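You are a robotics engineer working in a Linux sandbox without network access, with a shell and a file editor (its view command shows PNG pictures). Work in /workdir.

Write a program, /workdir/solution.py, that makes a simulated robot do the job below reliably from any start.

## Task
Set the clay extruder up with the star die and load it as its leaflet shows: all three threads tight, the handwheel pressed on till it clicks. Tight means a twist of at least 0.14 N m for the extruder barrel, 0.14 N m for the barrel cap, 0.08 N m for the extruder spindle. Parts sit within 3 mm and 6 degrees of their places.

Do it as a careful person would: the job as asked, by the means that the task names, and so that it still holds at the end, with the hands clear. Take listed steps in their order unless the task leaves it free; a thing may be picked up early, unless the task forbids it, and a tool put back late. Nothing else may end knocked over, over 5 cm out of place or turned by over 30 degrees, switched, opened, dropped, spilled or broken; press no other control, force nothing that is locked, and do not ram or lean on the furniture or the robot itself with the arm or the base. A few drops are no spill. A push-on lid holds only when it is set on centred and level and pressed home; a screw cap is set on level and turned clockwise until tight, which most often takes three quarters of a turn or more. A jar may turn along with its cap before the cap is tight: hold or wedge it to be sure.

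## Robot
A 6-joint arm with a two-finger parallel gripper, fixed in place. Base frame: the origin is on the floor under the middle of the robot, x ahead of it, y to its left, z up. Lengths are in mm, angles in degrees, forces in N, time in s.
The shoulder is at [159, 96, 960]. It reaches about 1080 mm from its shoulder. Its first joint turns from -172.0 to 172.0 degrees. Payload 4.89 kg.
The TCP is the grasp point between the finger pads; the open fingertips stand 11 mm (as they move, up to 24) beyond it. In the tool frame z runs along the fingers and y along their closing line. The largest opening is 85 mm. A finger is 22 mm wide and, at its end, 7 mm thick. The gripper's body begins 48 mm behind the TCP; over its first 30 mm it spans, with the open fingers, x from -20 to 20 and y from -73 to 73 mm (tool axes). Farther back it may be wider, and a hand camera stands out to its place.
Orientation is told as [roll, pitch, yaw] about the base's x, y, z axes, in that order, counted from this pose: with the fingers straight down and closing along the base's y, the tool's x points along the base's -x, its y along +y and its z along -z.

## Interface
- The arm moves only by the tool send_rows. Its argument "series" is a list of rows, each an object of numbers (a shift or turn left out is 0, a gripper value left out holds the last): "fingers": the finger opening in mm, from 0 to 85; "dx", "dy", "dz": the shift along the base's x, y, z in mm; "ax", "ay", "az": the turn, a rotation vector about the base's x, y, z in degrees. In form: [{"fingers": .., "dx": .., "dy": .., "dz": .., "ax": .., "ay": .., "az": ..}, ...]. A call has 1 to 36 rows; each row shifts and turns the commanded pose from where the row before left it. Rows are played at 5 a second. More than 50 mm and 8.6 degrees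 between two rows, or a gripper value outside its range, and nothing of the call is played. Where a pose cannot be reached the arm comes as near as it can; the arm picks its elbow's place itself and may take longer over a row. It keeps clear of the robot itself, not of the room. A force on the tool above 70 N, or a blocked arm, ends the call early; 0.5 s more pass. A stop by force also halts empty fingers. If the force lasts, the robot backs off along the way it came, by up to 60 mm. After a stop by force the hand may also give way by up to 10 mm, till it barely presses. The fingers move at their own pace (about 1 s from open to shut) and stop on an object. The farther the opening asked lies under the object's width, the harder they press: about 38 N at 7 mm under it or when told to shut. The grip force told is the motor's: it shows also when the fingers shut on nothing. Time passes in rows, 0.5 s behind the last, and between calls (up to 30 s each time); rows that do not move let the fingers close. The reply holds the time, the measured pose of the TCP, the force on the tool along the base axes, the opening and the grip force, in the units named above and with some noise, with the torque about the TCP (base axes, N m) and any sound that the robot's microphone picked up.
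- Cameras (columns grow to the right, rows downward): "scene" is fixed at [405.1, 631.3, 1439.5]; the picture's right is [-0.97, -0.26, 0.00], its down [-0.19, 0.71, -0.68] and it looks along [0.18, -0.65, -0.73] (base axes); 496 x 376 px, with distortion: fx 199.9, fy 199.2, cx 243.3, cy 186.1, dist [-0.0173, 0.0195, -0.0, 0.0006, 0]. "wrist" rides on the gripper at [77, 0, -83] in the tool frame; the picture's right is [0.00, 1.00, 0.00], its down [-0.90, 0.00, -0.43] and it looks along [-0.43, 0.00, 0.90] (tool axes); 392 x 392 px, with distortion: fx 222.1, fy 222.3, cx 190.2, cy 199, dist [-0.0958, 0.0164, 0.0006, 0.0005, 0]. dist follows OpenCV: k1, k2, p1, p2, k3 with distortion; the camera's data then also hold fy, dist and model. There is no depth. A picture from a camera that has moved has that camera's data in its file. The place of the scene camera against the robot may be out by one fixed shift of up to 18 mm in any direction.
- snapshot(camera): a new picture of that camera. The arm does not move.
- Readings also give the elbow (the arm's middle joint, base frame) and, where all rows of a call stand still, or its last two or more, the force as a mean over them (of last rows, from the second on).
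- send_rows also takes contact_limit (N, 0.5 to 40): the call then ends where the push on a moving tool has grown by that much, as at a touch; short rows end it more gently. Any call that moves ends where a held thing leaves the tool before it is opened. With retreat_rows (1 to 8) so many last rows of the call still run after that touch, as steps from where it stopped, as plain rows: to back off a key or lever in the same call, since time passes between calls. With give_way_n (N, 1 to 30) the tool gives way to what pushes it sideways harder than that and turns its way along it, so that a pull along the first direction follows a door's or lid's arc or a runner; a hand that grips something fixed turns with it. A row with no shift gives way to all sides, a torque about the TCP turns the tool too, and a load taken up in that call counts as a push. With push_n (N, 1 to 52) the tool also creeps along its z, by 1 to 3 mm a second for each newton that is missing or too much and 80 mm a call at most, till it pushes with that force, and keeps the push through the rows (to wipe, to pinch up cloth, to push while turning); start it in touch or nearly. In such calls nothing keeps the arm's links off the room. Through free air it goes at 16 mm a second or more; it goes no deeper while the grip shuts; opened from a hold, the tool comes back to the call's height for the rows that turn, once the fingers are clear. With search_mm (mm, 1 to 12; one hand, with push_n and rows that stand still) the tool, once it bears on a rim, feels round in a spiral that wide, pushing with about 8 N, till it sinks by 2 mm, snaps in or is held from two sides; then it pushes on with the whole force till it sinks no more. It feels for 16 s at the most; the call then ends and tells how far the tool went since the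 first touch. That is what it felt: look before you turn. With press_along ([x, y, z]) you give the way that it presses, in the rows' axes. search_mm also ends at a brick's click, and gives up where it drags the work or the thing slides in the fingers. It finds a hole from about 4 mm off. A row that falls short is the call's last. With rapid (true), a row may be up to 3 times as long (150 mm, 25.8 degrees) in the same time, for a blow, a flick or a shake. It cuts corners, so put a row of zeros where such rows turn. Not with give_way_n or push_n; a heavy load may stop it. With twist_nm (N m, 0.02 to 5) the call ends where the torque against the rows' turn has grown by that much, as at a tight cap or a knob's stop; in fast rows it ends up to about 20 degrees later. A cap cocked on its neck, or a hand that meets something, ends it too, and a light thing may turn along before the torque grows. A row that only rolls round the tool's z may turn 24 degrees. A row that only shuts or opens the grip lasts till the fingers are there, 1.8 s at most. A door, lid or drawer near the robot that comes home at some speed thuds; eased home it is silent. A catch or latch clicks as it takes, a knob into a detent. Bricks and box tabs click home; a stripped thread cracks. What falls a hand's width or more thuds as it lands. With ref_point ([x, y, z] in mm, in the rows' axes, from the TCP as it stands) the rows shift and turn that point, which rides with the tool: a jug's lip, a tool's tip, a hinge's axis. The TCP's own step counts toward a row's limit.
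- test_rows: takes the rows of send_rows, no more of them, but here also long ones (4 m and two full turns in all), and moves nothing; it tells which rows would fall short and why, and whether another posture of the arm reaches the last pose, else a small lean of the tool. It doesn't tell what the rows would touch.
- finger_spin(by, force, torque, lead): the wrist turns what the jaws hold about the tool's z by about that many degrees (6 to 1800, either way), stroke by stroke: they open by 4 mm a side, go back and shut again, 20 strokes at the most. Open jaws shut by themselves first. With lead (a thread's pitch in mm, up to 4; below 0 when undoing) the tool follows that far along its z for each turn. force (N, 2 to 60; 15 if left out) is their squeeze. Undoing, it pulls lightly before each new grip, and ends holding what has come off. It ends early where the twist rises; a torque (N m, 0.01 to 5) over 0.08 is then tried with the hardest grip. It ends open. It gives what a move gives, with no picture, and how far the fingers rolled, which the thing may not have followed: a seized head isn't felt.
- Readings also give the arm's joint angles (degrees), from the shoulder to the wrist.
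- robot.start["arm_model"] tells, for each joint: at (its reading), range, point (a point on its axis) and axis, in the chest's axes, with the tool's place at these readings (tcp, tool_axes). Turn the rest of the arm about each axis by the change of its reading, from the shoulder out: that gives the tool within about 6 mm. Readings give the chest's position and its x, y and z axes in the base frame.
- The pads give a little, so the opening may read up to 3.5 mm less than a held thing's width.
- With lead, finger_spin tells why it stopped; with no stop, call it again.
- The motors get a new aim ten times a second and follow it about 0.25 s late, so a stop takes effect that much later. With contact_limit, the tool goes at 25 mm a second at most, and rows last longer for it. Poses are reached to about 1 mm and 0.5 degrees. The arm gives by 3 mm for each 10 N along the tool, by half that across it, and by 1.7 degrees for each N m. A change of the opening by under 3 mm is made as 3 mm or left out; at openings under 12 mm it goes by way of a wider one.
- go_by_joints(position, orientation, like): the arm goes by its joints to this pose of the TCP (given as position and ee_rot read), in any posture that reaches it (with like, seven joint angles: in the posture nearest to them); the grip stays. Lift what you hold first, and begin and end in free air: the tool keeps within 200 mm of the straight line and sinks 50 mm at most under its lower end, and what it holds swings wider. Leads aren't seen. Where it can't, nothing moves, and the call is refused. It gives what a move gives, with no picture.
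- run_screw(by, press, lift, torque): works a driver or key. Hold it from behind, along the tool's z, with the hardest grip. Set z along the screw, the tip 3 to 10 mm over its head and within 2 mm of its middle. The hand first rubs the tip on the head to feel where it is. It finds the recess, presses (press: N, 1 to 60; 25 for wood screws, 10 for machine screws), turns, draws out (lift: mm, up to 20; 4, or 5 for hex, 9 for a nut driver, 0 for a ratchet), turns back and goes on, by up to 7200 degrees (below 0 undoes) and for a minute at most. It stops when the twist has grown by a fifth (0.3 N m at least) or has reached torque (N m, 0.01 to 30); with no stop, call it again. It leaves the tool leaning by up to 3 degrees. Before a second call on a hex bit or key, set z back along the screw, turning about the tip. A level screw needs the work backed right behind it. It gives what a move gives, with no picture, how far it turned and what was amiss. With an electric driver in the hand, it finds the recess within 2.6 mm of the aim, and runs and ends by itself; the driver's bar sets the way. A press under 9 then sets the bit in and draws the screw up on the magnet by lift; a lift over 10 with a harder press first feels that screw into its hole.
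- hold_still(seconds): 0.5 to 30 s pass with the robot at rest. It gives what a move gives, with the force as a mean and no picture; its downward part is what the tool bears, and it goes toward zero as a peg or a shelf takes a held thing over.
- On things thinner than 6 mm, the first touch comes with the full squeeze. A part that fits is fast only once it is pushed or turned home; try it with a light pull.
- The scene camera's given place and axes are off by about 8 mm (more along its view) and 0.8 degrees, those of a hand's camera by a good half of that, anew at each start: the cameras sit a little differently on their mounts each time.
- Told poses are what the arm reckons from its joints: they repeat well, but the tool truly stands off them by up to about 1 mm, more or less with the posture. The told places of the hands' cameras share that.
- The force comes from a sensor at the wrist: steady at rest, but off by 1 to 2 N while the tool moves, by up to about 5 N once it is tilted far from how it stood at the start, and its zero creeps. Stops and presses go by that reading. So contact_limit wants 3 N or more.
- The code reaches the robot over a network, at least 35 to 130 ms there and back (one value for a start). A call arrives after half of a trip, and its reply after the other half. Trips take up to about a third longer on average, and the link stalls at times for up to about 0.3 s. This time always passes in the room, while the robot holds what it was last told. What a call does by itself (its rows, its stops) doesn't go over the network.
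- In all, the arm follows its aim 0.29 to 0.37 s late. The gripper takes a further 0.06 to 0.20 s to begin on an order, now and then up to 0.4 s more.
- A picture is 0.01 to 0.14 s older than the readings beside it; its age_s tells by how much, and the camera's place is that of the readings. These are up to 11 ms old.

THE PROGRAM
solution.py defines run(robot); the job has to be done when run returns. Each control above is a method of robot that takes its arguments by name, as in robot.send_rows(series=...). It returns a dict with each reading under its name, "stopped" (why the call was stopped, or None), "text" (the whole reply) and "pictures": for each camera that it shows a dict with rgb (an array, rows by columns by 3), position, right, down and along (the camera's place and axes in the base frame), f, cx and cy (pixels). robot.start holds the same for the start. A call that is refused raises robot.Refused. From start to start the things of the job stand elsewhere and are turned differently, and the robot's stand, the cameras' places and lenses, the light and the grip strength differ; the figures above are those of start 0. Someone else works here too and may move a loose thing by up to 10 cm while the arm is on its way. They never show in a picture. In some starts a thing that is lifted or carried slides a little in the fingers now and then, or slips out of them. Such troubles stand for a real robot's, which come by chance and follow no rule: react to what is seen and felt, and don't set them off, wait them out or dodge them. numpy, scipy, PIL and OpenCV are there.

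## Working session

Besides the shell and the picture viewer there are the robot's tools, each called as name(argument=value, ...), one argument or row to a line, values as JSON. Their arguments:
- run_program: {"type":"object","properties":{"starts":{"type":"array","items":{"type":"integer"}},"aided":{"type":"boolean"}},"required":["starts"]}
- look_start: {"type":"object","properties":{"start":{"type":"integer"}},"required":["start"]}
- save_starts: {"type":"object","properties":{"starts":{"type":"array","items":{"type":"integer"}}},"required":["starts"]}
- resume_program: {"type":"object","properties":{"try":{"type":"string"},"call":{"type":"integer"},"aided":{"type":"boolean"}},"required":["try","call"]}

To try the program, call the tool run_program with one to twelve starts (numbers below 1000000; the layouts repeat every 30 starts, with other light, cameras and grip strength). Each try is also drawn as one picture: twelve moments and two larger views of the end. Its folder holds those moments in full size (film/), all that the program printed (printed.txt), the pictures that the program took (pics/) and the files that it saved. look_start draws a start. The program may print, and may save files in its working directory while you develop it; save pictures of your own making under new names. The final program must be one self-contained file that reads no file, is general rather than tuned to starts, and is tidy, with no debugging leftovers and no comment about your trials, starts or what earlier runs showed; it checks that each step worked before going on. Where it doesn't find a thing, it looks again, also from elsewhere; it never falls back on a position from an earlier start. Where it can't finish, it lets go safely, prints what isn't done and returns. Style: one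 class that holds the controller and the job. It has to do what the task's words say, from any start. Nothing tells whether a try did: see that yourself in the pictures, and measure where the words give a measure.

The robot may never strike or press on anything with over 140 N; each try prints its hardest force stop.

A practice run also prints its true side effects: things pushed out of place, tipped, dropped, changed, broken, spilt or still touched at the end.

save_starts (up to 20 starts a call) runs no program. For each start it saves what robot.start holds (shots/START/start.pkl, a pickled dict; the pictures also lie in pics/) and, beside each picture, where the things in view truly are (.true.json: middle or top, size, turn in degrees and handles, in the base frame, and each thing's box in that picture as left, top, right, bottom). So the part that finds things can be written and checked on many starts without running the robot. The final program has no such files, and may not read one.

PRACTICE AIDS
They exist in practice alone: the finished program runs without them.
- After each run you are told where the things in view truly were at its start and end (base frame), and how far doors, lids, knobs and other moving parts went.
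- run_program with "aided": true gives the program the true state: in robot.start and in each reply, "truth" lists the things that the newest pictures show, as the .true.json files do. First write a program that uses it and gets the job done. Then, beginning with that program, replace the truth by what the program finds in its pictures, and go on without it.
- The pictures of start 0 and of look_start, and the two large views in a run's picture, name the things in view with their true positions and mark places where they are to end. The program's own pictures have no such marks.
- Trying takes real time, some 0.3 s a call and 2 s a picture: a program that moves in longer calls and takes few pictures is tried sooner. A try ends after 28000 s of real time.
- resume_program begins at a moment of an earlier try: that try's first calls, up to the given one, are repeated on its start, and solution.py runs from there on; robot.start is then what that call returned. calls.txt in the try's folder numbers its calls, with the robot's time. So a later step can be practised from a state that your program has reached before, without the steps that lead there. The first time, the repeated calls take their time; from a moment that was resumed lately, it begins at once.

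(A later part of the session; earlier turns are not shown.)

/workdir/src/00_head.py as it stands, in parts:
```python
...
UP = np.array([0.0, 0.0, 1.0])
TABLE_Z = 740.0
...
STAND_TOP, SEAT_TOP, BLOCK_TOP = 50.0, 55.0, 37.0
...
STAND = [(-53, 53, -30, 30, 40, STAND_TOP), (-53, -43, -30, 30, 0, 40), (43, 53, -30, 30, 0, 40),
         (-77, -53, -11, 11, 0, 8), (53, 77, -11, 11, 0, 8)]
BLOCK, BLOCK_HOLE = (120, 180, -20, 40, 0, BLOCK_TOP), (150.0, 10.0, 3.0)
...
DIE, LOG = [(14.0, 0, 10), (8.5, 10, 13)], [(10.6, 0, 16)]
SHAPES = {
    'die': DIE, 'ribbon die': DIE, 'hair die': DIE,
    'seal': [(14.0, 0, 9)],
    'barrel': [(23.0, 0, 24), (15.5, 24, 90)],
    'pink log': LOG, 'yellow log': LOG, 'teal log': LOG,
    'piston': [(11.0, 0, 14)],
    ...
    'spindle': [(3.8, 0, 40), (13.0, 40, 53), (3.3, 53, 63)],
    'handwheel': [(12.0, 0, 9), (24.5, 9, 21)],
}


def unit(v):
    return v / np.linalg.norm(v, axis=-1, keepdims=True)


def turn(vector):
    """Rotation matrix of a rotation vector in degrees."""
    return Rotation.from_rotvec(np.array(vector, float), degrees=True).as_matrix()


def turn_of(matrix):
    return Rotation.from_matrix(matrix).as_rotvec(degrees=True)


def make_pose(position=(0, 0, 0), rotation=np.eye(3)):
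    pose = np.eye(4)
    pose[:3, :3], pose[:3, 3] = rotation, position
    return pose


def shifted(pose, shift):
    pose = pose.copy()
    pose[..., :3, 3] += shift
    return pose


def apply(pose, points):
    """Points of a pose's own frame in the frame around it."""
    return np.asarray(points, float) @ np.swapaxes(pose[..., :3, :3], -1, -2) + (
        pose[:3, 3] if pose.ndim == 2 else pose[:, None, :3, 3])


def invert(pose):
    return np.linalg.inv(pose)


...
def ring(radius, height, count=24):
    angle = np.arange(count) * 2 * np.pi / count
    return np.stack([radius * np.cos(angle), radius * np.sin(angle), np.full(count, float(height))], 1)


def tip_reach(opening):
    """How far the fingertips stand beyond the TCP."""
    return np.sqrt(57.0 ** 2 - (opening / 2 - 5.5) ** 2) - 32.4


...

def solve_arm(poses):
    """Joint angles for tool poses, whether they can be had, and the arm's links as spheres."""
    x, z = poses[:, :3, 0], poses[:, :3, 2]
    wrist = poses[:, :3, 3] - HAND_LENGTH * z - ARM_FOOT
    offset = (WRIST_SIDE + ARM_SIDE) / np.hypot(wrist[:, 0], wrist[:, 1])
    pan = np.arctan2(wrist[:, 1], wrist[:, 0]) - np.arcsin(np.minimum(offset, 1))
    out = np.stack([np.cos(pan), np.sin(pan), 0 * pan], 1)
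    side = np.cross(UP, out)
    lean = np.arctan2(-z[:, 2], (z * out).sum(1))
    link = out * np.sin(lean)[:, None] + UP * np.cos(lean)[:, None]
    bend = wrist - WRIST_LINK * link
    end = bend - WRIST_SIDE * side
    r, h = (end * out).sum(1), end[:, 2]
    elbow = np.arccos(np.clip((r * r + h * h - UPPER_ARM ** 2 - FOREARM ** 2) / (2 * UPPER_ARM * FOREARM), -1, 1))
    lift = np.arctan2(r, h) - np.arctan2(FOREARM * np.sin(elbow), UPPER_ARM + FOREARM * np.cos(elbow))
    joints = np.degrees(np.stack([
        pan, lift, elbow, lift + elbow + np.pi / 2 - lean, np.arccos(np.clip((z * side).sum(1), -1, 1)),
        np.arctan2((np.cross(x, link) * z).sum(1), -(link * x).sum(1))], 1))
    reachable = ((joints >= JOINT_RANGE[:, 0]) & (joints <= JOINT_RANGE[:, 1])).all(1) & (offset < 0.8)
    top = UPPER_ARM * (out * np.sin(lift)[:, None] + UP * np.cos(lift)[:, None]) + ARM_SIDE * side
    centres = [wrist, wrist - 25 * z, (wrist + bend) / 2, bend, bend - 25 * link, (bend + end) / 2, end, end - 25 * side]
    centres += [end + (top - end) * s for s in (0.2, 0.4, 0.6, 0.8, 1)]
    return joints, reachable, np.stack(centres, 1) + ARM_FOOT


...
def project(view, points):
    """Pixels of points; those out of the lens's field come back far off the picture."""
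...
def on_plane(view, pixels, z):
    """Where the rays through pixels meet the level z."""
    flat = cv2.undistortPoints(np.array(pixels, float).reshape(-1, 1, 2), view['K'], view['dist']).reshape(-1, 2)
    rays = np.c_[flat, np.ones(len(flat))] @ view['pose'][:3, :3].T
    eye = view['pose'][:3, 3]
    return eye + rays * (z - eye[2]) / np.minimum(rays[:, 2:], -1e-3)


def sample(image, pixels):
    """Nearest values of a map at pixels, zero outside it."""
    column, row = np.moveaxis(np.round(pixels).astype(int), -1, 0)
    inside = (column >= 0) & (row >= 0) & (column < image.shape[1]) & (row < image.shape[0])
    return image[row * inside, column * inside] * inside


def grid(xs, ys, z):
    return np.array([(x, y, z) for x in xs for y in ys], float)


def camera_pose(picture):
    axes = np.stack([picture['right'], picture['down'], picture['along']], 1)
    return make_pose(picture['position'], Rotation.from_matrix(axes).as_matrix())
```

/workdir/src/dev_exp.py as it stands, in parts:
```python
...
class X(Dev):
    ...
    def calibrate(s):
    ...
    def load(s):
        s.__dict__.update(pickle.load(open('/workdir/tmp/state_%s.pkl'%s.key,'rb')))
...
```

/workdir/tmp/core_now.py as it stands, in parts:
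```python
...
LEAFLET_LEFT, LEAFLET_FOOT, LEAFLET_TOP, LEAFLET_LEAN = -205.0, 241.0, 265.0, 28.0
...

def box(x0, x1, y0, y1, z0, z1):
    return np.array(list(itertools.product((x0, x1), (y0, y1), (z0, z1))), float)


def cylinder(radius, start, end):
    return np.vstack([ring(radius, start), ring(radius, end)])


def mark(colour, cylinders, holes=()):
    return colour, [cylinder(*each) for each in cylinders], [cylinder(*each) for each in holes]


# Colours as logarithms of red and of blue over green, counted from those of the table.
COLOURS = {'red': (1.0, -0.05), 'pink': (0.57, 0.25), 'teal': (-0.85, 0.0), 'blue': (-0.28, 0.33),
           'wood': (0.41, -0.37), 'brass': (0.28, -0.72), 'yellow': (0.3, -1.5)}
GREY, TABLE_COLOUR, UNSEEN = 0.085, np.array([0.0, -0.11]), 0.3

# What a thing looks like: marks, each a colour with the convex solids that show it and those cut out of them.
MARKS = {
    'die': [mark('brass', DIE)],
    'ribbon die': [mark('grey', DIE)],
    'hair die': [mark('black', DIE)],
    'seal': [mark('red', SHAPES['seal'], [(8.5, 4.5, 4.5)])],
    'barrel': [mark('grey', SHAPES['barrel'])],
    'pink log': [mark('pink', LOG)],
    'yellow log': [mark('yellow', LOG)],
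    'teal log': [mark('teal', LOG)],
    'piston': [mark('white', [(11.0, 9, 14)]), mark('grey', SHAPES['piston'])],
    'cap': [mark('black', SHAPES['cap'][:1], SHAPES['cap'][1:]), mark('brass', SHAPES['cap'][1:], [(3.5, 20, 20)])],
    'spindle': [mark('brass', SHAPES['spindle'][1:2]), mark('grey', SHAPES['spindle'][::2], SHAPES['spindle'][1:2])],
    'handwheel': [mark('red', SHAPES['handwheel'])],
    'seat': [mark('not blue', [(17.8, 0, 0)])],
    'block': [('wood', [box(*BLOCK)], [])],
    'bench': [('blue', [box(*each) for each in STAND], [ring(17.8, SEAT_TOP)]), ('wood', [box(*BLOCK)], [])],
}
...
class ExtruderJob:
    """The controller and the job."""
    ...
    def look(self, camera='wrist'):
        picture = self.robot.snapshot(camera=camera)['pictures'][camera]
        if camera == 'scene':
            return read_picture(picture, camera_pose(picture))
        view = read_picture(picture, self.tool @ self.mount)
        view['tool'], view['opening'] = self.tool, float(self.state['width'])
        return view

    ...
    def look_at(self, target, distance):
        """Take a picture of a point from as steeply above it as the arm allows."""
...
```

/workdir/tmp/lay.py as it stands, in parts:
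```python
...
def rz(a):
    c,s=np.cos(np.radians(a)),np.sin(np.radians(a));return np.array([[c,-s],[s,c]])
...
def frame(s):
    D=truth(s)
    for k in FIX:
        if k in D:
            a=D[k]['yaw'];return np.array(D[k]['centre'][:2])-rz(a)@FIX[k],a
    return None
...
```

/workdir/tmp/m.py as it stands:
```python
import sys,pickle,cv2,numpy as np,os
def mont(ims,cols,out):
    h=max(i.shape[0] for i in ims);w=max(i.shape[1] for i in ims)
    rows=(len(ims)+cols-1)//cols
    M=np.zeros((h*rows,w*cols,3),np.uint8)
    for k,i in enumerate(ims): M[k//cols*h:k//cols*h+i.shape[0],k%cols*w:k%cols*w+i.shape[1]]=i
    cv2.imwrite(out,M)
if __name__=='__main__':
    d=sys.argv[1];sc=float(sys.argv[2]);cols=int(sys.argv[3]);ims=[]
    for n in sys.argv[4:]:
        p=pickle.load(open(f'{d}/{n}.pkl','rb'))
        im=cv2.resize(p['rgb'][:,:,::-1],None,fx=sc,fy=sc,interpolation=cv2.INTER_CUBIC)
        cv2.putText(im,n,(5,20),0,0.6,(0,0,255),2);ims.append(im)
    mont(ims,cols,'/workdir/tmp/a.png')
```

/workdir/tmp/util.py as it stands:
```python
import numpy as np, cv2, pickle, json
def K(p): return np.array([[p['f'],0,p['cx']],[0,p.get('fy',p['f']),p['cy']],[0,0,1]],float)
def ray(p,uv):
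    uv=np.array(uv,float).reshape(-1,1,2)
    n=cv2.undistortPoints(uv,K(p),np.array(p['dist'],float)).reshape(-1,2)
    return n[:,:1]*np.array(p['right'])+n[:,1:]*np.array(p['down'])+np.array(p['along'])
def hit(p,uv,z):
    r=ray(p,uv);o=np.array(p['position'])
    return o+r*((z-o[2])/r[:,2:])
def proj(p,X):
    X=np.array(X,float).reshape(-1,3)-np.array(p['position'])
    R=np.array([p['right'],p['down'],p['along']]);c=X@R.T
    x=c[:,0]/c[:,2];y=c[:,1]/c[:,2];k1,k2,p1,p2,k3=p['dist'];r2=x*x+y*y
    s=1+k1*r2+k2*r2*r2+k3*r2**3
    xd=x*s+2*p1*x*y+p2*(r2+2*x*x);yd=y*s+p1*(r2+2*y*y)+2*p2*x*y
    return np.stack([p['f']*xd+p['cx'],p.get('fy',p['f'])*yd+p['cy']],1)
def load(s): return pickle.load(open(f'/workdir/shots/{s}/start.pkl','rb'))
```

View /workdir/tmp/a.png

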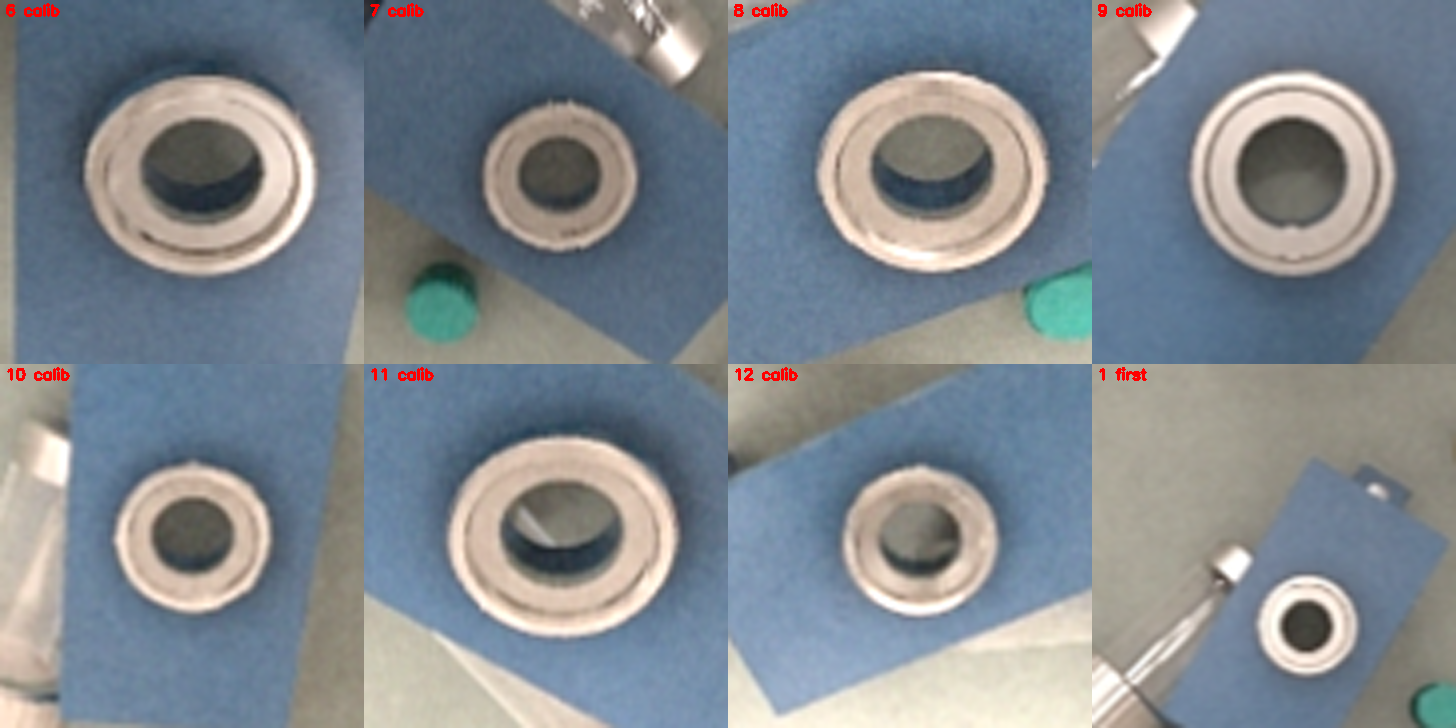

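```bash
cd /workdir/src; cp 00_head.py old/00_head_b.py; cp 01_vision.py old/01_vision_b.py; cp 10_motion.py old/10_motion_b.py
python3 - <<'E'
s=open('00_head.py').read()
s=s.replace('''    'handwheel': [(12.0, 0, 9), (24.5, 9, 21)],
}
''','''    'handwheel': [(12.0, 0, 9), (24.5, 9, 21)],
}
# The tilts from upright at which a part rests: as it is laid out, then after a fall.
RESTS = {'barrel': (95.5,), 'spindle': (90,)}

# Where parts are gripped: width, height on the axis and lowest height of the fingertips.  The first grip fits a part.
LOG_GRIP = [(21.2, 13, 9)]
GRIPS = {'die': [(28, 7, 3)], 'seal': [(28, 6, 2.5)], 'piston': [(22, 11, 7.5)], 'cap': [(41, 10, 4)],
         'pink log': LOG_GRIP, 'yellow log': LOG_GRIP, 'teal log': LOG_GRIP, 'spindle': [(26, 46.5, 40)],
         'barrel': [(31, 75, 58), (31, 48, 32), (46, 12, 3)], 'handwheel': [(48, 15, 10)]}

# The leaflet's order.  Heights over the table: the rim that a part's foot has to pass, the foot when the hand
# has set the part in, and the face that the fingertips can touch once it is fitted.
STEPS = {'die': (55, 53, 66), 'seal': (66, 63, 72), 'barrel': (72, 55, 140),
         'pink log': (140, 132.5, 140), 'yellow log': (140, 132.5, 140), 'teal log': (140, 132.5, 140),
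         'piston': (140, 134, 140), 'cap': (140, 135, 150), 'spindle': (150, 142, 188),
         'handwheel': (197.5, 189.5, 209)}
FILLING = {'pink log': 87, 'yellow log': 103, 'teal log': 119, 'piston': 134}  # their tops in the barrel
THREADS = {'barrel': (1.5, 0.3), 'cap': (1.5, 0.3), 'spindle': (1.2, 0.18)}  # pitch, and twist to give in N m
''')
s=s.replace('''def tip_reach(opening):''','''def box(x0, x1, y0, y1, z0, z1):
    """Points on a box, so that a part of it can be drawn where the rest is out of view."""
    return np.array(list(itertools.product(np.linspace(x0, x1, 5), np.linspace(y0, y1, 5), (z0, z1))))


def cylinder(radius, start, end):
    return np.vstack([ring(radius, start), ring(radius, end)])


def skin(name):
    """Points all over a part, in its own frame."""
    return np.vstack([ring(radius, height, 12) for radius, start, end in SHAPES[name]
                      for height in np.linspace(start, end, 2 + int(end - start) // 15)])


def part_distance(name, pose, points):
    local = apply(invert(pose), points)
    off_axis, along = np.hypot(local[..., 0], local[..., 1]), local[..., 2]
    return np.min([np.maximum.reduce([off_axis - radius, start - along, along - end])
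                   for radius, start, end in SHAPES[name]], 0)


def resting(name, tilt, level=TABLE_Z):
    """The pose of a part that rests on a level at a tilt."""
    rotation = turn([0, tilt, 0])
    return make_pose(UP * (level - (skin(name) @ rotation[2]).min()), rotation)


def spun(pose, angle, about):
    """A pose turned about the plumb line through a point."""
    return make_pose(about, turn(UP * angle)) @ shifted(pose, -np.asarray(about))


def tip_reach(opening):''')
s=s.replace('''def solve_arm(poses):''','''def grasp_pose(point, rotation, width, floor):
    """The tool pose that has a point between the pads, as deep as fingertips that stay over a floor allow."""
    lean = np.arccos(min(-rotation[2, 2], 1))
    aside = -np.sign(rotation[2, 0]) * min(6, np.degrees(lean) / 4)
    depth = min(17, (point[2] - floor - (11 - abs(aside)) * np.sin(lean)) / np.cos(lean))
    return make_pose(point - rotation @ [aside, 0, tip_reach(width) - depth], rotation)


def lean_of(pose):
    """The tilt of the hand that sets a part upright, from the part's pose in the tool frame."""
    return np.degrees(np.arctan2(-pose[..., 0, 2], -pose[..., 2, 2]))


def solve_arm(poses):''')
open('00_head.py','w').write(s)
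E
cat > 01_vision.py <<'E'
def mark(colour, cylinders, holes=()):
    return colour, [cylinder(*each) for each in cylinders], [cylinder(*each) for each in holes]


# Colours as logarithms of red and of blue over green, counted from those of the table.
COLOURS = {'red': (1.0, -0.05), 'pink': (0.57, 0.25), 'teal': (-0.85, 0.0), 'blue': (-0.28, 0.33),
           'wood': (0.41, -0.37), 'brass': (0.28, -0.72), 'yellow': (0.3, -1.5)}
GREY, TABLE_COLOUR, UNSEEN = 0.085, np.array([0.0, -0.11]), 0.3

# What a thing looks like: marks, each a colour with the convex solids that show it and those cut out of them.
MARKS = {
    'die': [mark('brass', DIE)],
    'ribbon die': [mark('grey', DIE)],
    'hair die': [mark('black', DIE)],
    'seal': [mark('red', SHAPES['seal'], [(8.5, 4.5, 4.5)])],
    'barrel': [mark('grey', SHAPES['barrel'])],
    'pink log': [mark('pink', LOG)],
    'yellow log': [mark('yellow', LOG)],
    'teal log': [mark('teal', LOG)],
    'piston': [mark('grey', SHAPES['piston']), mark('white', [(11.0, 9, 14)])],
    'cap': [mark('brass', SHAPES['cap'][1:], [(3.5, 20, 20)]), mark('black', SHAPES['cap'][:1], SHAPES['cap'][1:])],
    'spindle': [mark('brass', SHAPES['spindle'][1:2]), mark('grey', SHAPES['spindle'][::2], SHAPES['spindle'][1:2])],
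    'handwheel': [mark('red', SHAPES['handwheel'])],
    'seat': [mark('not blue', [(17.8, 0, 0)])],
    'hole': [mark('shade', [(4.5, 0, 0)])],
    'knob': [mark('brass', SHAPES['spindle'][1:2], SHAPES['spindle'][2:])],
    'bench': [('blue', [box(*each) for each in STAND], [ring(17.8, SEAT_TOP)]), ('wood', [box(*BLOCK)], [])],
}
# Where two things fit the same spot, the one with more to show is believed.
HEAD_START = {'spindle': 0.3, 'cap': 0.3, 'barrel': 0.2, 'handwheel': 0.15, 'seal': 0.1}


def ramp(values, start, end):
    return np.clip((values - start) / (end - start), 0, 1)


def read_picture(picture, pose):
    """A picture with its lens, its camera's pose and its logarithmic colours."""
    log = np.log(cv2.GaussianBlur(np.asarray(picture['rgb'], np.float32), (0, 0), 0.7) + 3)
    return {'pose': pose, 'dist': np.array(picture.get('dist', np.zeros(5)), float),
            'K': np.array([[picture['f'], 0, picture['cx']],
                           [0, picture.get('fy', picture['f']), picture['cy']], [0, 0, 1]], float),
            'tint': log[..., ::2] - log[..., 1:2], 'light': log.mean(2), 'hidden': np.zeros(log.shape[:2], bool)}


def coloured(view, table_colour):
    """The view with a map for each colour: how much of it each pixel shows, from 0 to 1."""
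    tint, maps = (view['tint'] - table_colour).astype(np.float32), {}
    red, blue = tint[..., 0], tint[..., 1]
    for name, (r, b) in COLOURS.items():
        size = np.hypot(r, b)
        along, across = (red * r + blue * b) / size, np.abs(red * b - blue * r) / size
        maps[name] = ramp(along / size, 0.1, 0.75) * ramp(across / (0.06 + 0.14 * np.abs(along)), 1.5, 0.9)
    maps['yellow'] *= ramp(-blue, 0.8, 1.15)
    maps['brass'] *= ramp(-blue, 1.3, 1.0)
    maps['not blue'] = 1 - maps['blue']
    maps['grey'] = np.clip(red / GREY, -0.4, 1.2) * ramp(np.hypot(red - GREY, blue), 0.2, 0.13)
    maps['table'] = ramp(np.linalg.norm(cv2.GaussianBlur(tint, (0, 0), 1.2), axis=2), 0.06, 0.025)
    weight = maps['table'] * (view['light'] > np.median(view['light']) - 0.7) + 1e-3
    light = view['light'] - cv2.GaussianBlur(view['light'] * weight, (0, 0), 14) / cv2.GaussianBlur(weight, (0, 0), 14)
    plain = ramp(np.hypot(red - GREY, blue), 0.35, 0.2)
    maps['white'], maps['black'] = plain * ramp(light, 0.2, 0.42), plain * ramp(light, -0.2, -0.5)
    maps['shade'] = ramp(view['light'] - cv2.GaussianBlur(view['light'], (0, 0), 14), -0.1, -0.6)
    return hide(dict(view, maps=maps), view['hidden'])


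def hide(view, mask):
    maps = {name: np.where(mask, UNSEEN, values).astype(np.float32) for name, values in view.get('maps', {}).items()}
    return dict(view, hidden=view['hidden'] | mask, maps=maps)


def draw(outlines, corner, size, fine=4):
    """How much of each pixel of a window the convex hulls of some sets of pixels cover."""
    canvas = np.zeros(np.multiply(size[::-1], fine), np.uint8)
    for pixels in outlines:
        pixels = (pixels[pixels[:, 0] > -1e3] - corner + 0.5) * fine - 0.5
        if len(pixels) > 2:
            cv2.fillConvexPoly(canvas, cv2.convexHull(np.round(pixels * 8).astype(np.int32)), 255, shift=3)
    return cv2.resize(canvas, tuple(size), interpolation=cv2.INTER_AREA).astype(np.float32) / 255


def grow(mask, pixels):
    return cv2.dilate(mask, cv2.getStructuringElement(cv2.MORPH_ELLIPSE, (2 * pixels + 1,) * 2))


def covered(view, pose, solids, margin):
    """Mask of what convex solids, given by their points in the frame of a pose, cover in a picture."""
    outlines = [project(view, apply(pose, solid)) for solid in solids]
    return grow(draw(outlines, 0, view['light'].shape[::-1], 1), margin) > 0


def shown(view, name, pose):
    """The share of a part that lies in the open part of a picture."""
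    return sample(~view['hidden'], project(view, apply(pose, skin(name)))).mean()


def hand_solids(opening):
    """What the hand's camera sees of the hand, as convex solids in the tool frame."""
    half, tip = opening / 2, tip_reach(opening)
    pad, back = box(-11, 11, half, half + 7.5, tip - 38, tip), box(-8, 8, half + 4, half + 14.5, tip - 38, tip - 6)
    link = np.vstack([box(-19, 19, half + 0.5, half + 17, tip - 48, tip - 38), box(-19, 19, 6, 20, -66, -66)])
    crank = np.vstack([box(-14, 14, half + 10, half + 34, tip - 41, tip - 41), box(-14, 14, 50, 73, -70, -70)])
    return [box(-19, 19, -40, 40, -70, -47)] + [
        solid * [1, side, 1] for solid in (pad, back, link, crank) for side in (-1, 1)]


def middle(name, pose):
    """The middle of a thing's first mark."""
    return apply(pose, np.vstack(MARKS[name][0][1]).mean(0))


def match(view, name, pose, reach):
    """Slide a thing level, by up to reach pixels, to where its marks fit a picture best.

    A mark scores by how much more of its colour lies inside it than just around it.  Returns (score, pose).
    """
    marks = [(colour, *[[project(view, apply(pose, solid)) for solid in solids] for solids in groups])
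             for colour, *groups in MARKS[name]]
    pixels = np.vstack([outline for _, outlines, _ in marks for outline in outlines])
    if pixels.min() < -300 or pixels.max() > 800:
        return 0.0, pose
    band = int(np.clip(np.ptp(pixels, axis=0).min() / 9, 2, 4))
    corner = np.floor(pixels.min(0)).astype(int) - band - 1
    size = np.ceil(pixels.max(0)).astype(int) + band + 2 - corner
    offset = np.c_[np.eye(2), reach - corner]
    scores = 1
    for colour, solids, holes in marks:
        inside = draw(solids, corner, size) * (1 - draw(holes, corner, size))
        around = grow(inside, band) - inside
        window = cv2.warpAffine(view['maps'][colour], offset, tuple(size + 2 * reach), borderValue=UNSEEN)
        kernel = inside / (inside.sum() + 1e-3) - around / (around.sum() + 1e-3)
        scores = scores * np.maximum(cv2.matchTemplate(window, kernel, cv2.TM_CCORR), 0.02) ** (1 / len(marks))
    row, column = np.unravel_index(scores[1:-1, 1:-1].argmax(), (2 * reach - 1,) * 2)
    peak = scores[row:row + 3, column:column + 3]
    shift = np.array([column + summit(*peak[1]), row + summit(*peak[:, 1])]) + 1 - reach
    centre = middle(name, pose)
    start, end = on_plane(view, project(view, centre) + [0 * shift, shift], centre[2])
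    return float(peak[1, 1]), shifted(pose, end - start)


def summit(before, at, after):
    """Where a parabola through three evenly spaced values has its top, from -1 to 1."""
    return float(np.clip((after - before) / max(2 * (2 * at - before - after), 1e-6), -1, 1))


def refine(view, name, pose, reach=4, turning=False):
    """Match a thing closely, turning it too if asked.  Returns (score, pose)."""
    score, pose = match(view, name, pose, reach)
    for step in (10, 6, 4, 3) if turning else ():
        centre = middle(name, pose)
        scores = [match(view, name, spun(pose, side * step, centre), 4)[0] for side in (-1, 1)]
        score, pose = match(view, name, spun(pose, step * summit(scores[0], score, scores[1]), centre), 4)
    for _ in range(2):
        score, pose = match(view, name, pose, 3)
    return score, pose


def candidates(view, name, rest, count=4):
    """Matches (score, pose) for a part that lies somewhere at the tilt and height of a pose."""
    turning, centre = abs(rest[2, 2]) < 0.99, middle(name, rest)
    near = view['pose'][2, 3] - centre[2] < 190
    blobs = cv2.GaussianBlur(view['maps'][MARKS[name][0][0]], (0, 0), 7 if near else 3)
    rows, columns = np.nonzero((blobs >= grow(blobs, 16 if near else 9)) & (blobs > 0.2)
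                               & (np.abs(blobs - UNSEEN) > 0.01) & ~view['hidden'])
    order = np.argsort(-blobs[rows, columns])[:2 * count]
    found = []
    for spot in on_plane(view, np.c_[columns, rows][order], centre[2]) if len(order) else ():
        pose = shifted(rest, spot - centre)
        reach = int(np.clip(3000 / np.linalg.norm(spot - view['pose'][:3, 3]), 4, 28)) * (2 if turning else 1)
        trials = [match(view, name, spun(pose, yaw, spot), reach) for yaw in range(0, 360 if turning else 1, 20)]
        found.append(max(trials, key=lambda each: each[0]))
    found.sort(key=lambda each: -each[0])
    return [refine(view, name, pose, turning=turning) for score, pose in found[:count] if score > 0.25]


def with_balls(view, pose):
    """The handwheel's pose, turned so that its x points at one of the six balls on its rim."""
    rim = sample(view['maps']['red'], project(view, apply(pose, ring(26, 15, 120))))
    return pose @ make_pose(rotation=turn(-UP * np.angle(np.fft.rfft(rim)[6], deg=True) / 6))


def guess_bench(view):
    """Rough match (score, pose) of stand, spindle block and tray in a picture, whatever its colour cast."""
    red, blue = np.moveaxis(view['tint'] - TABLE_COLOUR, -1, 0)
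    paint = (blue > 0.24) & (red < -0.2)
    wood = (red > 0.22) & (red < 0.8) & (blue < -0.11) & (blue > -0.84)
    rows, columns = np.nonzero(paint)
    if not len(rows):
        return 0.0, None
    spots = on_plane(view, np.c_[columns, rows], TABLE_Z + STAND_TOP)[:, :2]
    spots = np.unique(np.round(spots[np.abs(np.linalg.norm(spots, axis=1) - 700) < 400] / 8), axis=0) * 8
    marks = [(grid(np.linspace(-47, 47, 6), np.linspace(-24, 24, 4), STAND_TOP), paint, 1.0),
             (grid((128, 150, 172), (-12, 10, 32), BLOCK_TOP), wood, 0.6),
             (grid(np.linspace(-410, -250, 4), np.linspace(10, 220, 4), 5), wood, 0.5)]
    best, poses = (0.0, None), np.array([make_pose([*spot, TABLE_Z]) for spot in spots])
    for yaw in range(0, 360 if len(spots) else 0, 4):
        poses[:, :3, :3] = turn(UP * yaw)
        score = sum(weight * sample(mask, project(view, apply(poses, points))).mean(1) for points, mask, weight in marks)
        if score.max() > best[0]:
            best = score.max(), poses[score.argmax()].copy()
    return best


def fit_leaflet(views, bench):
    """A frame on the leaflet's foot, where the bare table ends, with x along it."""
    feet = np.array([bench @ make_pose([0, y, 0], turn(UP * yaw))
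                     for y in np.arange(130, 320, 3.0) for yaw in np.arange(-21, 22, 1.5)])
    scores = np.zeros(len(feet))
    for view in views:
        front, back = (project(view, apply(feet, grid(np.linspace(-140, 200, 18), [y], 0))) for y in (-6, 6))
        seen = sample(~view['hidden'], front) & sample(~view['hidden'], back)
        scores += (seen * (sample(view['maps']['table'], front) - sample(view['maps']['table'], back))).sum(1)
    return feet[scores.argmax()] if scores.max() > 5 else None


E
cd ../tmp; cat > b1.py <<'E'
import glob,pickle,types,sys,numpy as np
S=types.ModuleType('S');exec(open('/workdir/src/00_head.py').read()+open('/workdir/src/01_vision.py').read(),S.__dict__)
from lay import frame,rz
for s in range(30):
    p=pickle.load(open(f'/workdir/shots/{s}/start.pkl','rb'))['pictures']['scene']
    sc,b=S.guess_bench(S.read_picture(p,S.camera_pose(p)));f=frame(s)
    print(s,round(sc,2),b[:2,3],S.turn_of(b[:3,:3])[2].round(),None if f is None else ((b[:2,3]-f[0]+rz(f[1])@[0,10]).round(),f[1]))
E
OMP_NUM_THREADS=1 python3 b1.py
```

```text
0 1.89 [688. 152.] -44.0 None
1 1.72 [856.  72.] -44.0 (array([16., 11.]), -45.0)
2 1.79 [744. -40.] -44.0 None
3 1.86 [768.  -0.] -48.0 None
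4 1.52 [ 544. -360.] -92.0 (array([ 7., 40.]), -90.0)
5 1.93 [688. 144.] -44.0 (array([-10.,  11.]), -45.0)
6 1.81 [648. 144.] -48.0 (array([21., 11.]), -45.0)
7 1.82 [728. 112.] -48.0 (array([-5., 15.]), -45.0)
8 1.93 [808.  80.] -44.0 (array([  4., -17.]), -45.0)
9 1.77 [800.  96.] -44.0 (array([-4., -1.]), -45.0)
10 1.81 [688. 152.] -44.0 (array([-10.,  20.]), -45.0)
11 1.45 [392. 576.] 0.0 (array([ -8., -11.]), 0.0)
12 1.38 [368. 472.] 4.0 (array([-32., -15.]), 0.0)
13 1.8 [640.  96.] -48.0 (array([-22.,  -1.]), -45.0)
14 1.9 [496. 472.] 0.0 (array([ -4., -15.]), 0.0)
15 1.75 [624. 144.] -44.0 None
16 1.82 [640.  48.] -44.0 (array([-22.,  22.]), -45.0)
17 1.81 [728.  24.] -44.0 (array([-5., -2.]), -45.0)
18 1.35 [392. 488.] 4.0 (array([-8.,  1.]), 0.0)
19 1.6 [ 528. -496.] -92.0 (array([-9.,  4.]), -90.0)
20 1.81 [784. 184.] -44.0 (array([-20.,  16.]), -45.0)
21 1.81 [800. 160.] -44.0 None
22 1.38 [616. 392.] 0.0 (array([-34.,   5.]), 0.0)
23 1.29 [616. 112.] -44.0 None
24 1.77 [760.  56.] -48.0 (array([-44., -41.]), -45.0)
25 1.81 [696.  80.] -44.0 None
26 1.59 [768.  96.] -44.0 (array([-1., 35.]), -45.0)
27 1.61 [728.  40.] -44.0 (array([-5., 14.]), -45.0)
28 1.77 [624.  88.] -44.0 (array([-3., 27.]), -45.0)
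29 1.81 [640.  40.] -44.0 (array([-22.,  14.]), -45.0)
```

```bash
cd /workdir/src; cat > dev_base.py <<'E'


import pickle, time, os
np.set_printoptions(suppress=True,linewidth=200,precision=2)
NAMES={'star die':'die','nylon seal':'seal','pink clay log':'pink log','yellow clay log':'yellow log','teal clay log':'teal log','white piston':'piston','extruder barrel':'barrel','barrel cap':'cap','extruder spindle':'spindle','red handwheel':'handwheel','ribbon die':'ribbon die','hair die':'hair die'}
def true_pose(t):
    R=turn([0,0,t['yaw']+180*(t['name']=='extruder spindle' and t['tilt']>45)])@turn([0,t['tilt'],0])
    return make_pose(np.array(t['centre'])+[0,0,0]-R[:,2]*t['size'][2]/2,R)
def centre_of(name,P): return apply(P,UP*SHAPES[name][-1][2]/2)
E
cd ../tmp; cat > off.py <<'E'
import sys,glob,pickle,cv2,numpy as np,os,types
SRC=sorted(glob.glob('/workdir/src/[0-9]*.py'))
code=''.join(open(f).read() for f in SRC)+open('/workdir/src/dev_base.py').read()
fn=f'/workdir/tmp/core_now.py';open(fn,'w').write(code)
S=types.ModuleType('S');exec(compile(code,fn,'exec'),S.__dict__)
from m import mont
ST=pickle.load(open('/workdir/shots/0/start.pkl','rb'))
def job(start=None):
    class R: pass
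    R.start=start or ST
    return S.ExtruderJob(R)
def views(run): return [pickle.load(open(f,'rb')) for f in sorted(glob.glob(f'/workdir/runs/{run}/v*.pkl'))]
def view(j,d):
    v=dict(S.read_picture(d['pic'],d['tool']@j.mount),tool=d['tool']);v['rgb']=np.asarray(d['pic']['rgb'],np.float32)
    v['hidden']=S.covered(v,d['tool'],S.hand_solids(min(d['width'],85)),4)
    return S.coloured(v,j.table_colour)
E
cat > e1.py <<'E'
from off import *
import time
M=pickle.load(open('mounts.pkl','rb'))
E={};t0=time.time();n=0
for r in list(M)[int(sys.argv[1])::2]:
    V=views(r);j=job();j.mount=V[0]['mount'];j.bench=V[0]['bench'];tb=V[-1]['bench']
    q=[];j.travel=lambda *a:0;j.look=lambda c='wrist':view(j,q.pop(0));j.look_at=lambda *a:j.look()
    j.first_views=lambda:iter([view(j,V[0])]);q[:]=[V[0]]
    ov=j.find_bench();e0=(S.invert(tb)@j.bench)
    q[:]=[d for d in V if d['tag']=='calib'];j.clearance=lambda *a:[9];j.calibrate(ov);del j.clearance
    e=S.invert(tb)@j.bench;dm=S.invert(M[r])@j.mount
    q[:]=V[1:5];j.survey(ov);l=S.invert(j.bench)@j.leaflet
    print(r,'first',e0[:2,3],'cal',e[:2,3],S.turn_of(e[:3,:3])[2].round(1),'dm',dm[:3,3],S.turn_of(dm[:3,:3]),'leaf',l[1,3].round(),S.turn_of(l[:3,:3])[2].round(1),j.table_colour)
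    T={}
    for i,d in enumerate(V):
        for t in d['truth']:
            if t['name'] in S.NAMES: T[S.NAMES[t['name']]]=S.true_pose(t)
        if i<4 or d['tag']=='calib': continue
        if i>4: j.notice(view(j,d));n+=1
        bad=[]
        for k in S.SHAPES:
            if k not in T: continue
            if k not in j.loose: bad.append('no '+k);continue
            er=np.linalg.norm((S.centre_of(k,T[k])-S.centre_of(k,j.loose[k]))[:2]);a=np.degrees(np.arccos(min(1,T[k][:3,2]@j.loose[k][:3,2])))
            if er>6 or a>8: bad.append(f'{k} {er:.0f}mm {a:.0f}deg')
            if k==d['tag']: E.setdefault(k,[]).append(er)
        if bad: print('    ',i+1,d['tag'],bad)
print((time.time()-t0)/n)
for k in E: print(k,np.array(E[k]))
E
export OMP_NUM_THREADS=1; (python3 e1.py 0 > o0.txt 2>&1 &) ; python3 e1.py 1 > o1.txt 2>&1; sleep 5; cat o0.txt o1.txt
```

```text
Traceback (most recent call last):
  File "/workdir/tmp/e1.py", line 9, in <module>
    ov=j.find_bench();e0=(S.invert(tb)@j.bench)
  File "/workdir/tmp/core_now.py", line 711, in find_bench
    raise RuntimeError('the stand is nowhere to be seen')
RuntimeError: the stand is nowhere to be seen
Traceback (most recent call last):
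  File "/workdir/tmp/e1.py", line 9, in <module>
    ov=j.find_bench();e0=(S.invert(tb)@j.bench)
  File "/workdir/tmp/core_now.py", line 711, in find_bench
    raise RuntimeError('the stand is nowhere to be seen')
RuntimeError: the stand is nowhere to be seen
```

```bash
cd /workdir/tmp; cat > e0.py <<'E'
from off import *
M=pickle.load(open('mounts.pkl','rb'))
for r in list(M):
    V=views(r);j=job();j.mount=V[0]['mount'];tb=V[-1]['bench'];v=view(j,V[0])
    s,j.bench=S.guess_bench(v);j.leaflet=j.bench@S.make_pose([0,160,0]);tc=np.median(v['tint'][~j.on_table(v)['hidden']],0);v=S.coloured(v,tc)
    s2,b=S.refine(v,'bench',j.bench,12,True)
    e=S.invert(tb)@b;e1=S.invert(tb)@j.bench
    print(r,round(s,2),e1[:2,3],tc,round(s2,2),e[:2,3],S.turn_of(e[:3,:3])[2].round(1))
E
python3 e0.py
```

```text
006_start1 1.04 [ 5.04 19.19] [ 0.01 -0.15] 0.85 [-1.39  1.74] -0.5
006_start4 0.75 [24.  7.] [-0.02 -0.06] 0.8 [ 1.41 -8.83] 0.4
007_start30 1.01 [-4.15 24.14] [-0.   -0.12] 0.79 [0.88 3.12] -0.5
007_start32 1.11 [16.36 -0.61] [ 0.04 -0.14] 0.83 [-1.94 -1.76] 0.4
007_start33 1.05 [-18.29  17.07] [-0.05 -0.06] 0.81 [-2.57 -1.66] -0.3
007_start35 1.42 [  7.87 -21.82] [-0.05 -0.06] 0.77 [ 1.92 -2.82] -0.6
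007_start38 0.96 [ 9.29 30.51] [ 0.01 -0.13] 0.68 [6.65 6.01] -3.9
007_start39 1.14 [ -2.03 -14.75] [-0.04 -0.09] 0.82 [-3.15  2.6 ] -0.6
007_start41 1.1 [ 0. 21.] [-0.02 -0.11] 0.81 [ 7.23 -2.65] 0.1
007_start46 0.91 [19.19 16.36] [ 0.03 -0.12] 0.8 [0.64 2.27] -0.3
007_start48 1.31 [ 0. 17.] [-0.02 -0.11] 0.8 [ 2.47 -3.17] -0.0
007_start49 1.09 [20. -1.] [-0.   -0.11] 0.78 [ 1.44 -3.16] 0.8
007_start50 0.98 [-2.74 19.9 ] [ 0.03 -0.12] 0.71 [ 2.67 -2.63] -0.5
007_start53 1.11 [-21.12   0.1 ] [-0.02 -0.07] 0.81 [ 0.76 -2.51] 0.6
```

```bash
cd /workdir/src; python3 - <<'E'
s=open('20_looking.py').read()
a=s.index("        for view in self.first_views():"); b=s.index("        raise RuntimeError('the stand is nowhere")
s=s[:a]+'''        for view in self.first_views():
            score, self.bench = guess_bench(view)
            if score < 0.95:
                continue
            self.leaflet = self.bench @ make_pose([0, LEAFLET_FOOT - 80, 0])
            view = self.look_at(apply(self.bench, [20, 0, STAND_TOP]), 340)
            self.table_colour = np.median(view['tint'][~self.on_table(view)['hidden']], 0)
            view = coloured(view, self.table_colour)
            for reach in (70, 12):
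                score, self.bench = refine(view, 'bench', self.bench, reach, turning=True)
            if score > 0.5:
                self.leaflet = self.bench @ make_pose([0, LEAFLET_FOOT - 60, 0])
                return view
'''+s[b:]
open('20_looking.py','w').write(s)
E
cd ../tmp; sed -i 's/j.first_views=lambda:iter(\[view(j,V\[0\])\]);q\[:\]=\[V\[0\]\]/j.first_views=lambda:iter([0]);q[:]=[V[0]];S.guess_bench=lambda v,b=j.bench:(2,b)/' e1.py
export OMP_NUM_THREADS=1; (python3 e1.py 0 > o0.txt 2>&1 &) ; python3 e1.py 1 > o1.txt 2>&1; sleep 8; cat o0.txt o1.txt
```

```text
006_start1 first [-1.37  1.58] cal [ 0.84 -0.19] -0.2 dm [-0.13  1.07  1.21] [0.27 0.03 0.03] leaf 238.0 -1.5 [ 0.01 -0.15]
     20 handwheel ['no ribbon die']
     21 barrel ['no ribbon die']
     22 spindle ['no ribbon die']
Traceback (most recent call last):
  File "/workdir/tmp/e1.py", line 10, in <module>
    q[:]=[d for d in V if d['tag']=='calib'];j.clearance=lambda *a:[9];j.calibrate(ov);del j.clearance
                                                                       ~~~~~~~~~~~^^^^
  File "/workdir/tmp/core_now.py", line 725, in calibrate
    raise RuntimeError('the seat on the stand cannot be made out')
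RuntimeError: the seat on the stand cannot be made out
006_start4 first [ 1.39 -8.54] cal [0.29 0.  ] 0.5 dm [-0.98  1.06  2.5 ] [ 0.34  0.32 -0.17] leaf 241.0 -1.5 [-0.02 -0.06]
     5 survey ['no piston']
     13 die ['no piston']
     14 seal ['no piston']
     15 pink log ['ribbon die 370mm 0deg', 'no piston']
     16 yellow log ['ribbon die 370mm 0deg', 'no piston']
     17 teal log ['ribbon die 100mm 0deg', 'no piston']
     18 piston ['ribbon die 347mm 0deg', 'no piston']
     19 cap ['ribbon die 310mm 0deg', 'no piston']
     20 handwheel ['no piston']
     21 barrel ['no piston']
     22 spindle ['no ribbon die', 'no piston', 'handwheel 6mm 0deg']
007_start32 first [-1.97 -1.69] cal [ 0.52 -0.26] 0.3 dm [0.29 2.11 4.9 ] [ 0.73 -0.03  0.08] leaf 238.0 0.0 [ 0.04 -0.14]
     13 die ['barrel 196mm 160deg']
     14 seal ['barrel 196mm 160deg', 'yellow log 7mm 0deg']
     15 pink log ['no barrel']
     16 yellow log ['no barrel']
     17 teal log ['no barrel']
     18 piston ['no barrel']
     19 cap ['no barrel']
     21 barrel ['ribbon die 49mm 0deg', 'barrel 62mm 167deg']
     22 spindle ['ribbon die 49mm 0deg', 'barrel 62mm 167deg']
Traceback (most recent call last):
  File "/workdir/tmp/e1.py", line 10, in <module>
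    q[:]=[d for d in V if d['tag']=='calib'];j.clearance=lambda *a:[9];j.calibrate(ov);del j.clearance
                                                                       ~~~~~~~~~~~^^^^
  File "/workdir/tmp/core_now.py", line 725, in calibrate
    raise RuntimeError('the seat on the stand cannot be made out')
RuntimeError: the seat on the stand cannot be made out
```

```bash
cd /workdir/tmp; cat > e0.py <<'E'
from off import *
M=pickle.load(open('mounts.pkl','rb'));ims=[]
for r in list(M):
    V=views(r);j=job();j.mount=M[r];j.bench=V[-1]['bench'];v=view(j,V[0]);j.leaflet=j.bench@S.make_pose([0,160,0]);j.table_colour=np.median(v['tint'][~j.on_table(v)['hidden']],0)
    o=[]
    for d in V:
        if d['tag']=='calib':
            v=view(j,d);s,P=S.refine(v,'seat',S.make_pose(j.on_axis(55)),30);o.append([s,*(P[:2,3]-j.on_axis(55)[:2])])
            px=S.project(v,j.on_axis(50)+S.ring(25,0));c=np.median(np.stack([S.sample(v['tint'][...,k],px) for k in (0,1)],1),0)-j.table_colour
    o=np.array(o);print(r,o[:,0],c,o[:,1:].mean(0),o[:,1:].std(0))
    ims.append(cv2.resize((v['maps']['blue']*255).astype(np.uint8),None,fx=.7,fy=.7)[...,None].repeat(3,2))
mont(ims,5,'a.png')
E
python3 e0.py
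```

```text
006_start1 [0.81 0.81 0.83 0.93 0.8  0.82 0.86] [-0.33  0.35] [ 0.45 -0.72] [0.26 0.18]
006_start4 [0.62 0.6  0.57 0.77 0.53 0.6  0.71] [-0.31  0.33] [ 0.07 -0.39] [0.13 0.19]
007_start30 [0.54 0.61 0.54 0.78 0.56 0.53 0.68] [-0.31  0.33] [ 0.19 -0.12] [0.32 0.16]
007_start32 [0.66 0.62 0.58 0.8  0.62 0.64 0.74] [-0.3   0.32] [ 0.21 -0.61] [0.16 0.19]
007_start33 [0.76 0.71 0.73 0.88 0.72 0.77 0.79] [-0.32  0.33] [0.49 0.24] [0.19 0.19]
007_start35 [0.51 0.63 0.5  0.74 0.57 0.5  0.64] [-0.32  0.34] [ 0.29 -0.35] [0.15 0.18]
007_start38 [0.62 0.65 0.59 0.81 0.63 0.62 0.7 ] [-0.32  0.34] [0.1  0.03] [0.15 0.09]
007_start39 [0.68 0.65 0.66 0.83 0.63 0.68 0.7 ] [-0.32  0.33] [-0.33  0.74] [0.35 0.46]
007_start41 [0.66 0.67 0.64 0.82 0.67 0.64 0.73] [-0.31  0.34] [ 0.23 -0.04] [0.13 0.13]
007_start46 [0.41 0.54 0.43 0.71 0.54 0.48 0.61] [-0.31  0.32] [-0.03  0.71] [0.9 0.9]
007_start48 [0.52 0.61 0.5  0.75 0.54 0.52 0.65] [-0.31  0.33] [0.4 0.1] [0.17 0.15]
007_start49 [0.53 0.51 0.48 0.69 0.5  0.51 0.6 ] [-0.31  0.34] [-0.4   0.18] [0.83 0.45]
007_start50 [0.43 0.64 0.42 0.63 0.59 0.39 0.67] [-0.3   0.34] [ 0.26 -1.07] [1.3  1.02]
007_start53 [0.49 0.5  0.46 0.69 0.46 0.47 0.6 ] [-0.31  0.33] [ 0.64 -0.25] [0.73 0.66]
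```

View /workdir/tmp/a.png

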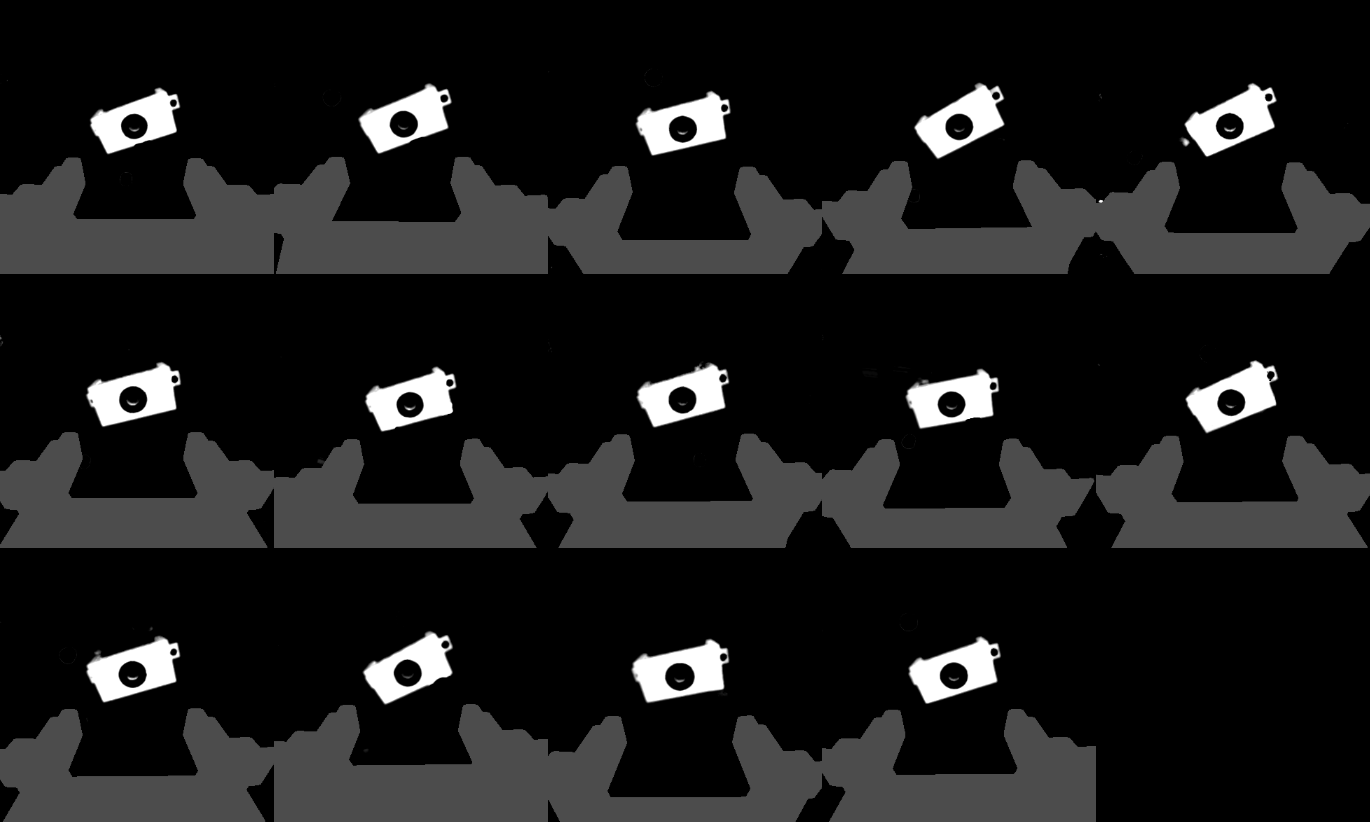

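```bash
cd /workdir/src; python3 - <<'E'
s=open('01_vision.py').read()
s=s.replace("log = np.log(cv2.GaussianBlur(np.asarray(picture['rgb'], np.float32), (0, 0), 0.7) + 3)","log = cv2.GaussianBlur(np.log(np.asarray(picture['rgb'], np.float32) + 3), (0, 0), 0.7)")
s=s.replace('''    band = int(np.clip(np.ptp(pixels, axis=0).min() / 9, 2, 4))
    corner = np.floor(pixels.min(0)).astype(int) - band - 1
    size = np.ceil(pixels.max(0)).astype(int) + band + 2 - corner
''','''    band = int(np.clip(np.ptp(pixels, axis=0).min() / 6, 3, 7))
    corner = np.floor(pixels.min(0)).astype(int) - 2 * band
    size = np.ceil(pixels.max(0)).astype(int) + 2 * band + 1 - corner
''')
s=s.replace("kernel = inside / (inside.sum() + 1e-3) - around / (around.sum() + 1e-3)","kernel = cv2.GaussianBlur(inside / (inside.sum() + 1e-3) - around / (around.sum() + 1e-3), (0, 0), band / 4)")
open('01_vision.py','w').write(s)
E
cd ../tmp; python3 e0.py
```

```text
006_start1 [0.77 0.8  0.76 0.85 0.78 0.77 0.82] [-0.33  0.35] [ 0.44 -0.74] [0.26 0.18]
006_start4 [0.72 0.74 0.69 0.81 0.71 0.72 0.78] [-0.31  0.33] [ 0.04 -0.38] [0.14 0.21]
007_start30 [0.68 0.73 0.68 0.81 0.72 0.68 0.77] [-0.31  0.33] [ 0.18 -0.12] [0.32 0.16]
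007_start32 [0.73 0.74 0.7  0.82 0.75 0.73 0.79] [-0.3   0.32] [ 0.19 -0.61] [0.18 0.19]
007_start33 [0.74 0.77 0.74 0.83 0.78 0.75 0.8 ] [-0.32  0.33] [0.48 0.23] [0.22 0.18]
007_start35 [0.67 0.75 0.66 0.8  0.72 0.67 0.75] [-0.32  0.34] [ 0.29 -0.35] [0.18 0.18]
007_start38 [0.71 0.75 0.69 0.82 0.73 0.71 0.77] [-0.32  0.34] [0.07 0.01] [0.17 0.08]
007_start39 [0.74 0.76 0.73 0.83 0.74 0.74 0.78] [-0.32  0.33] [-0.36  0.74] [0.35 0.45]
007_start41 [0.73 0.76 0.71 0.82 0.75 0.72 0.78] [-0.31  0.34] [ 0.22 -0.04] [0.14 0.16]
007_start46 [0.61 0.72 0.64 0.79 0.71 0.66 0.75] [-0.31  0.32] [-0.43  0.38] [0.26 0.29]
007_start48 [0.68 0.74 0.66 0.8  0.71 0.68 0.75] [-0.31  0.33] [0.37 0.06] [0.21 0.13]
007_start49 [0.69 0.7  0.65 0.74 0.69 0.68 0.74] [-0.31  0.34] [0.23 0.07] [0.15 0.21]
007_start50 [0.58 0.73 0.59 0.76 0.7  0.61 0.74] [-0.3   0.34] [ 0.19 -0.53] [0.23 0.16]
007_start53 [0.67 0.7  0.64 0.78 0.69 0.66 0.74] [-0.31  0.33] [0.62 0.14] [0.28 0.29]
```

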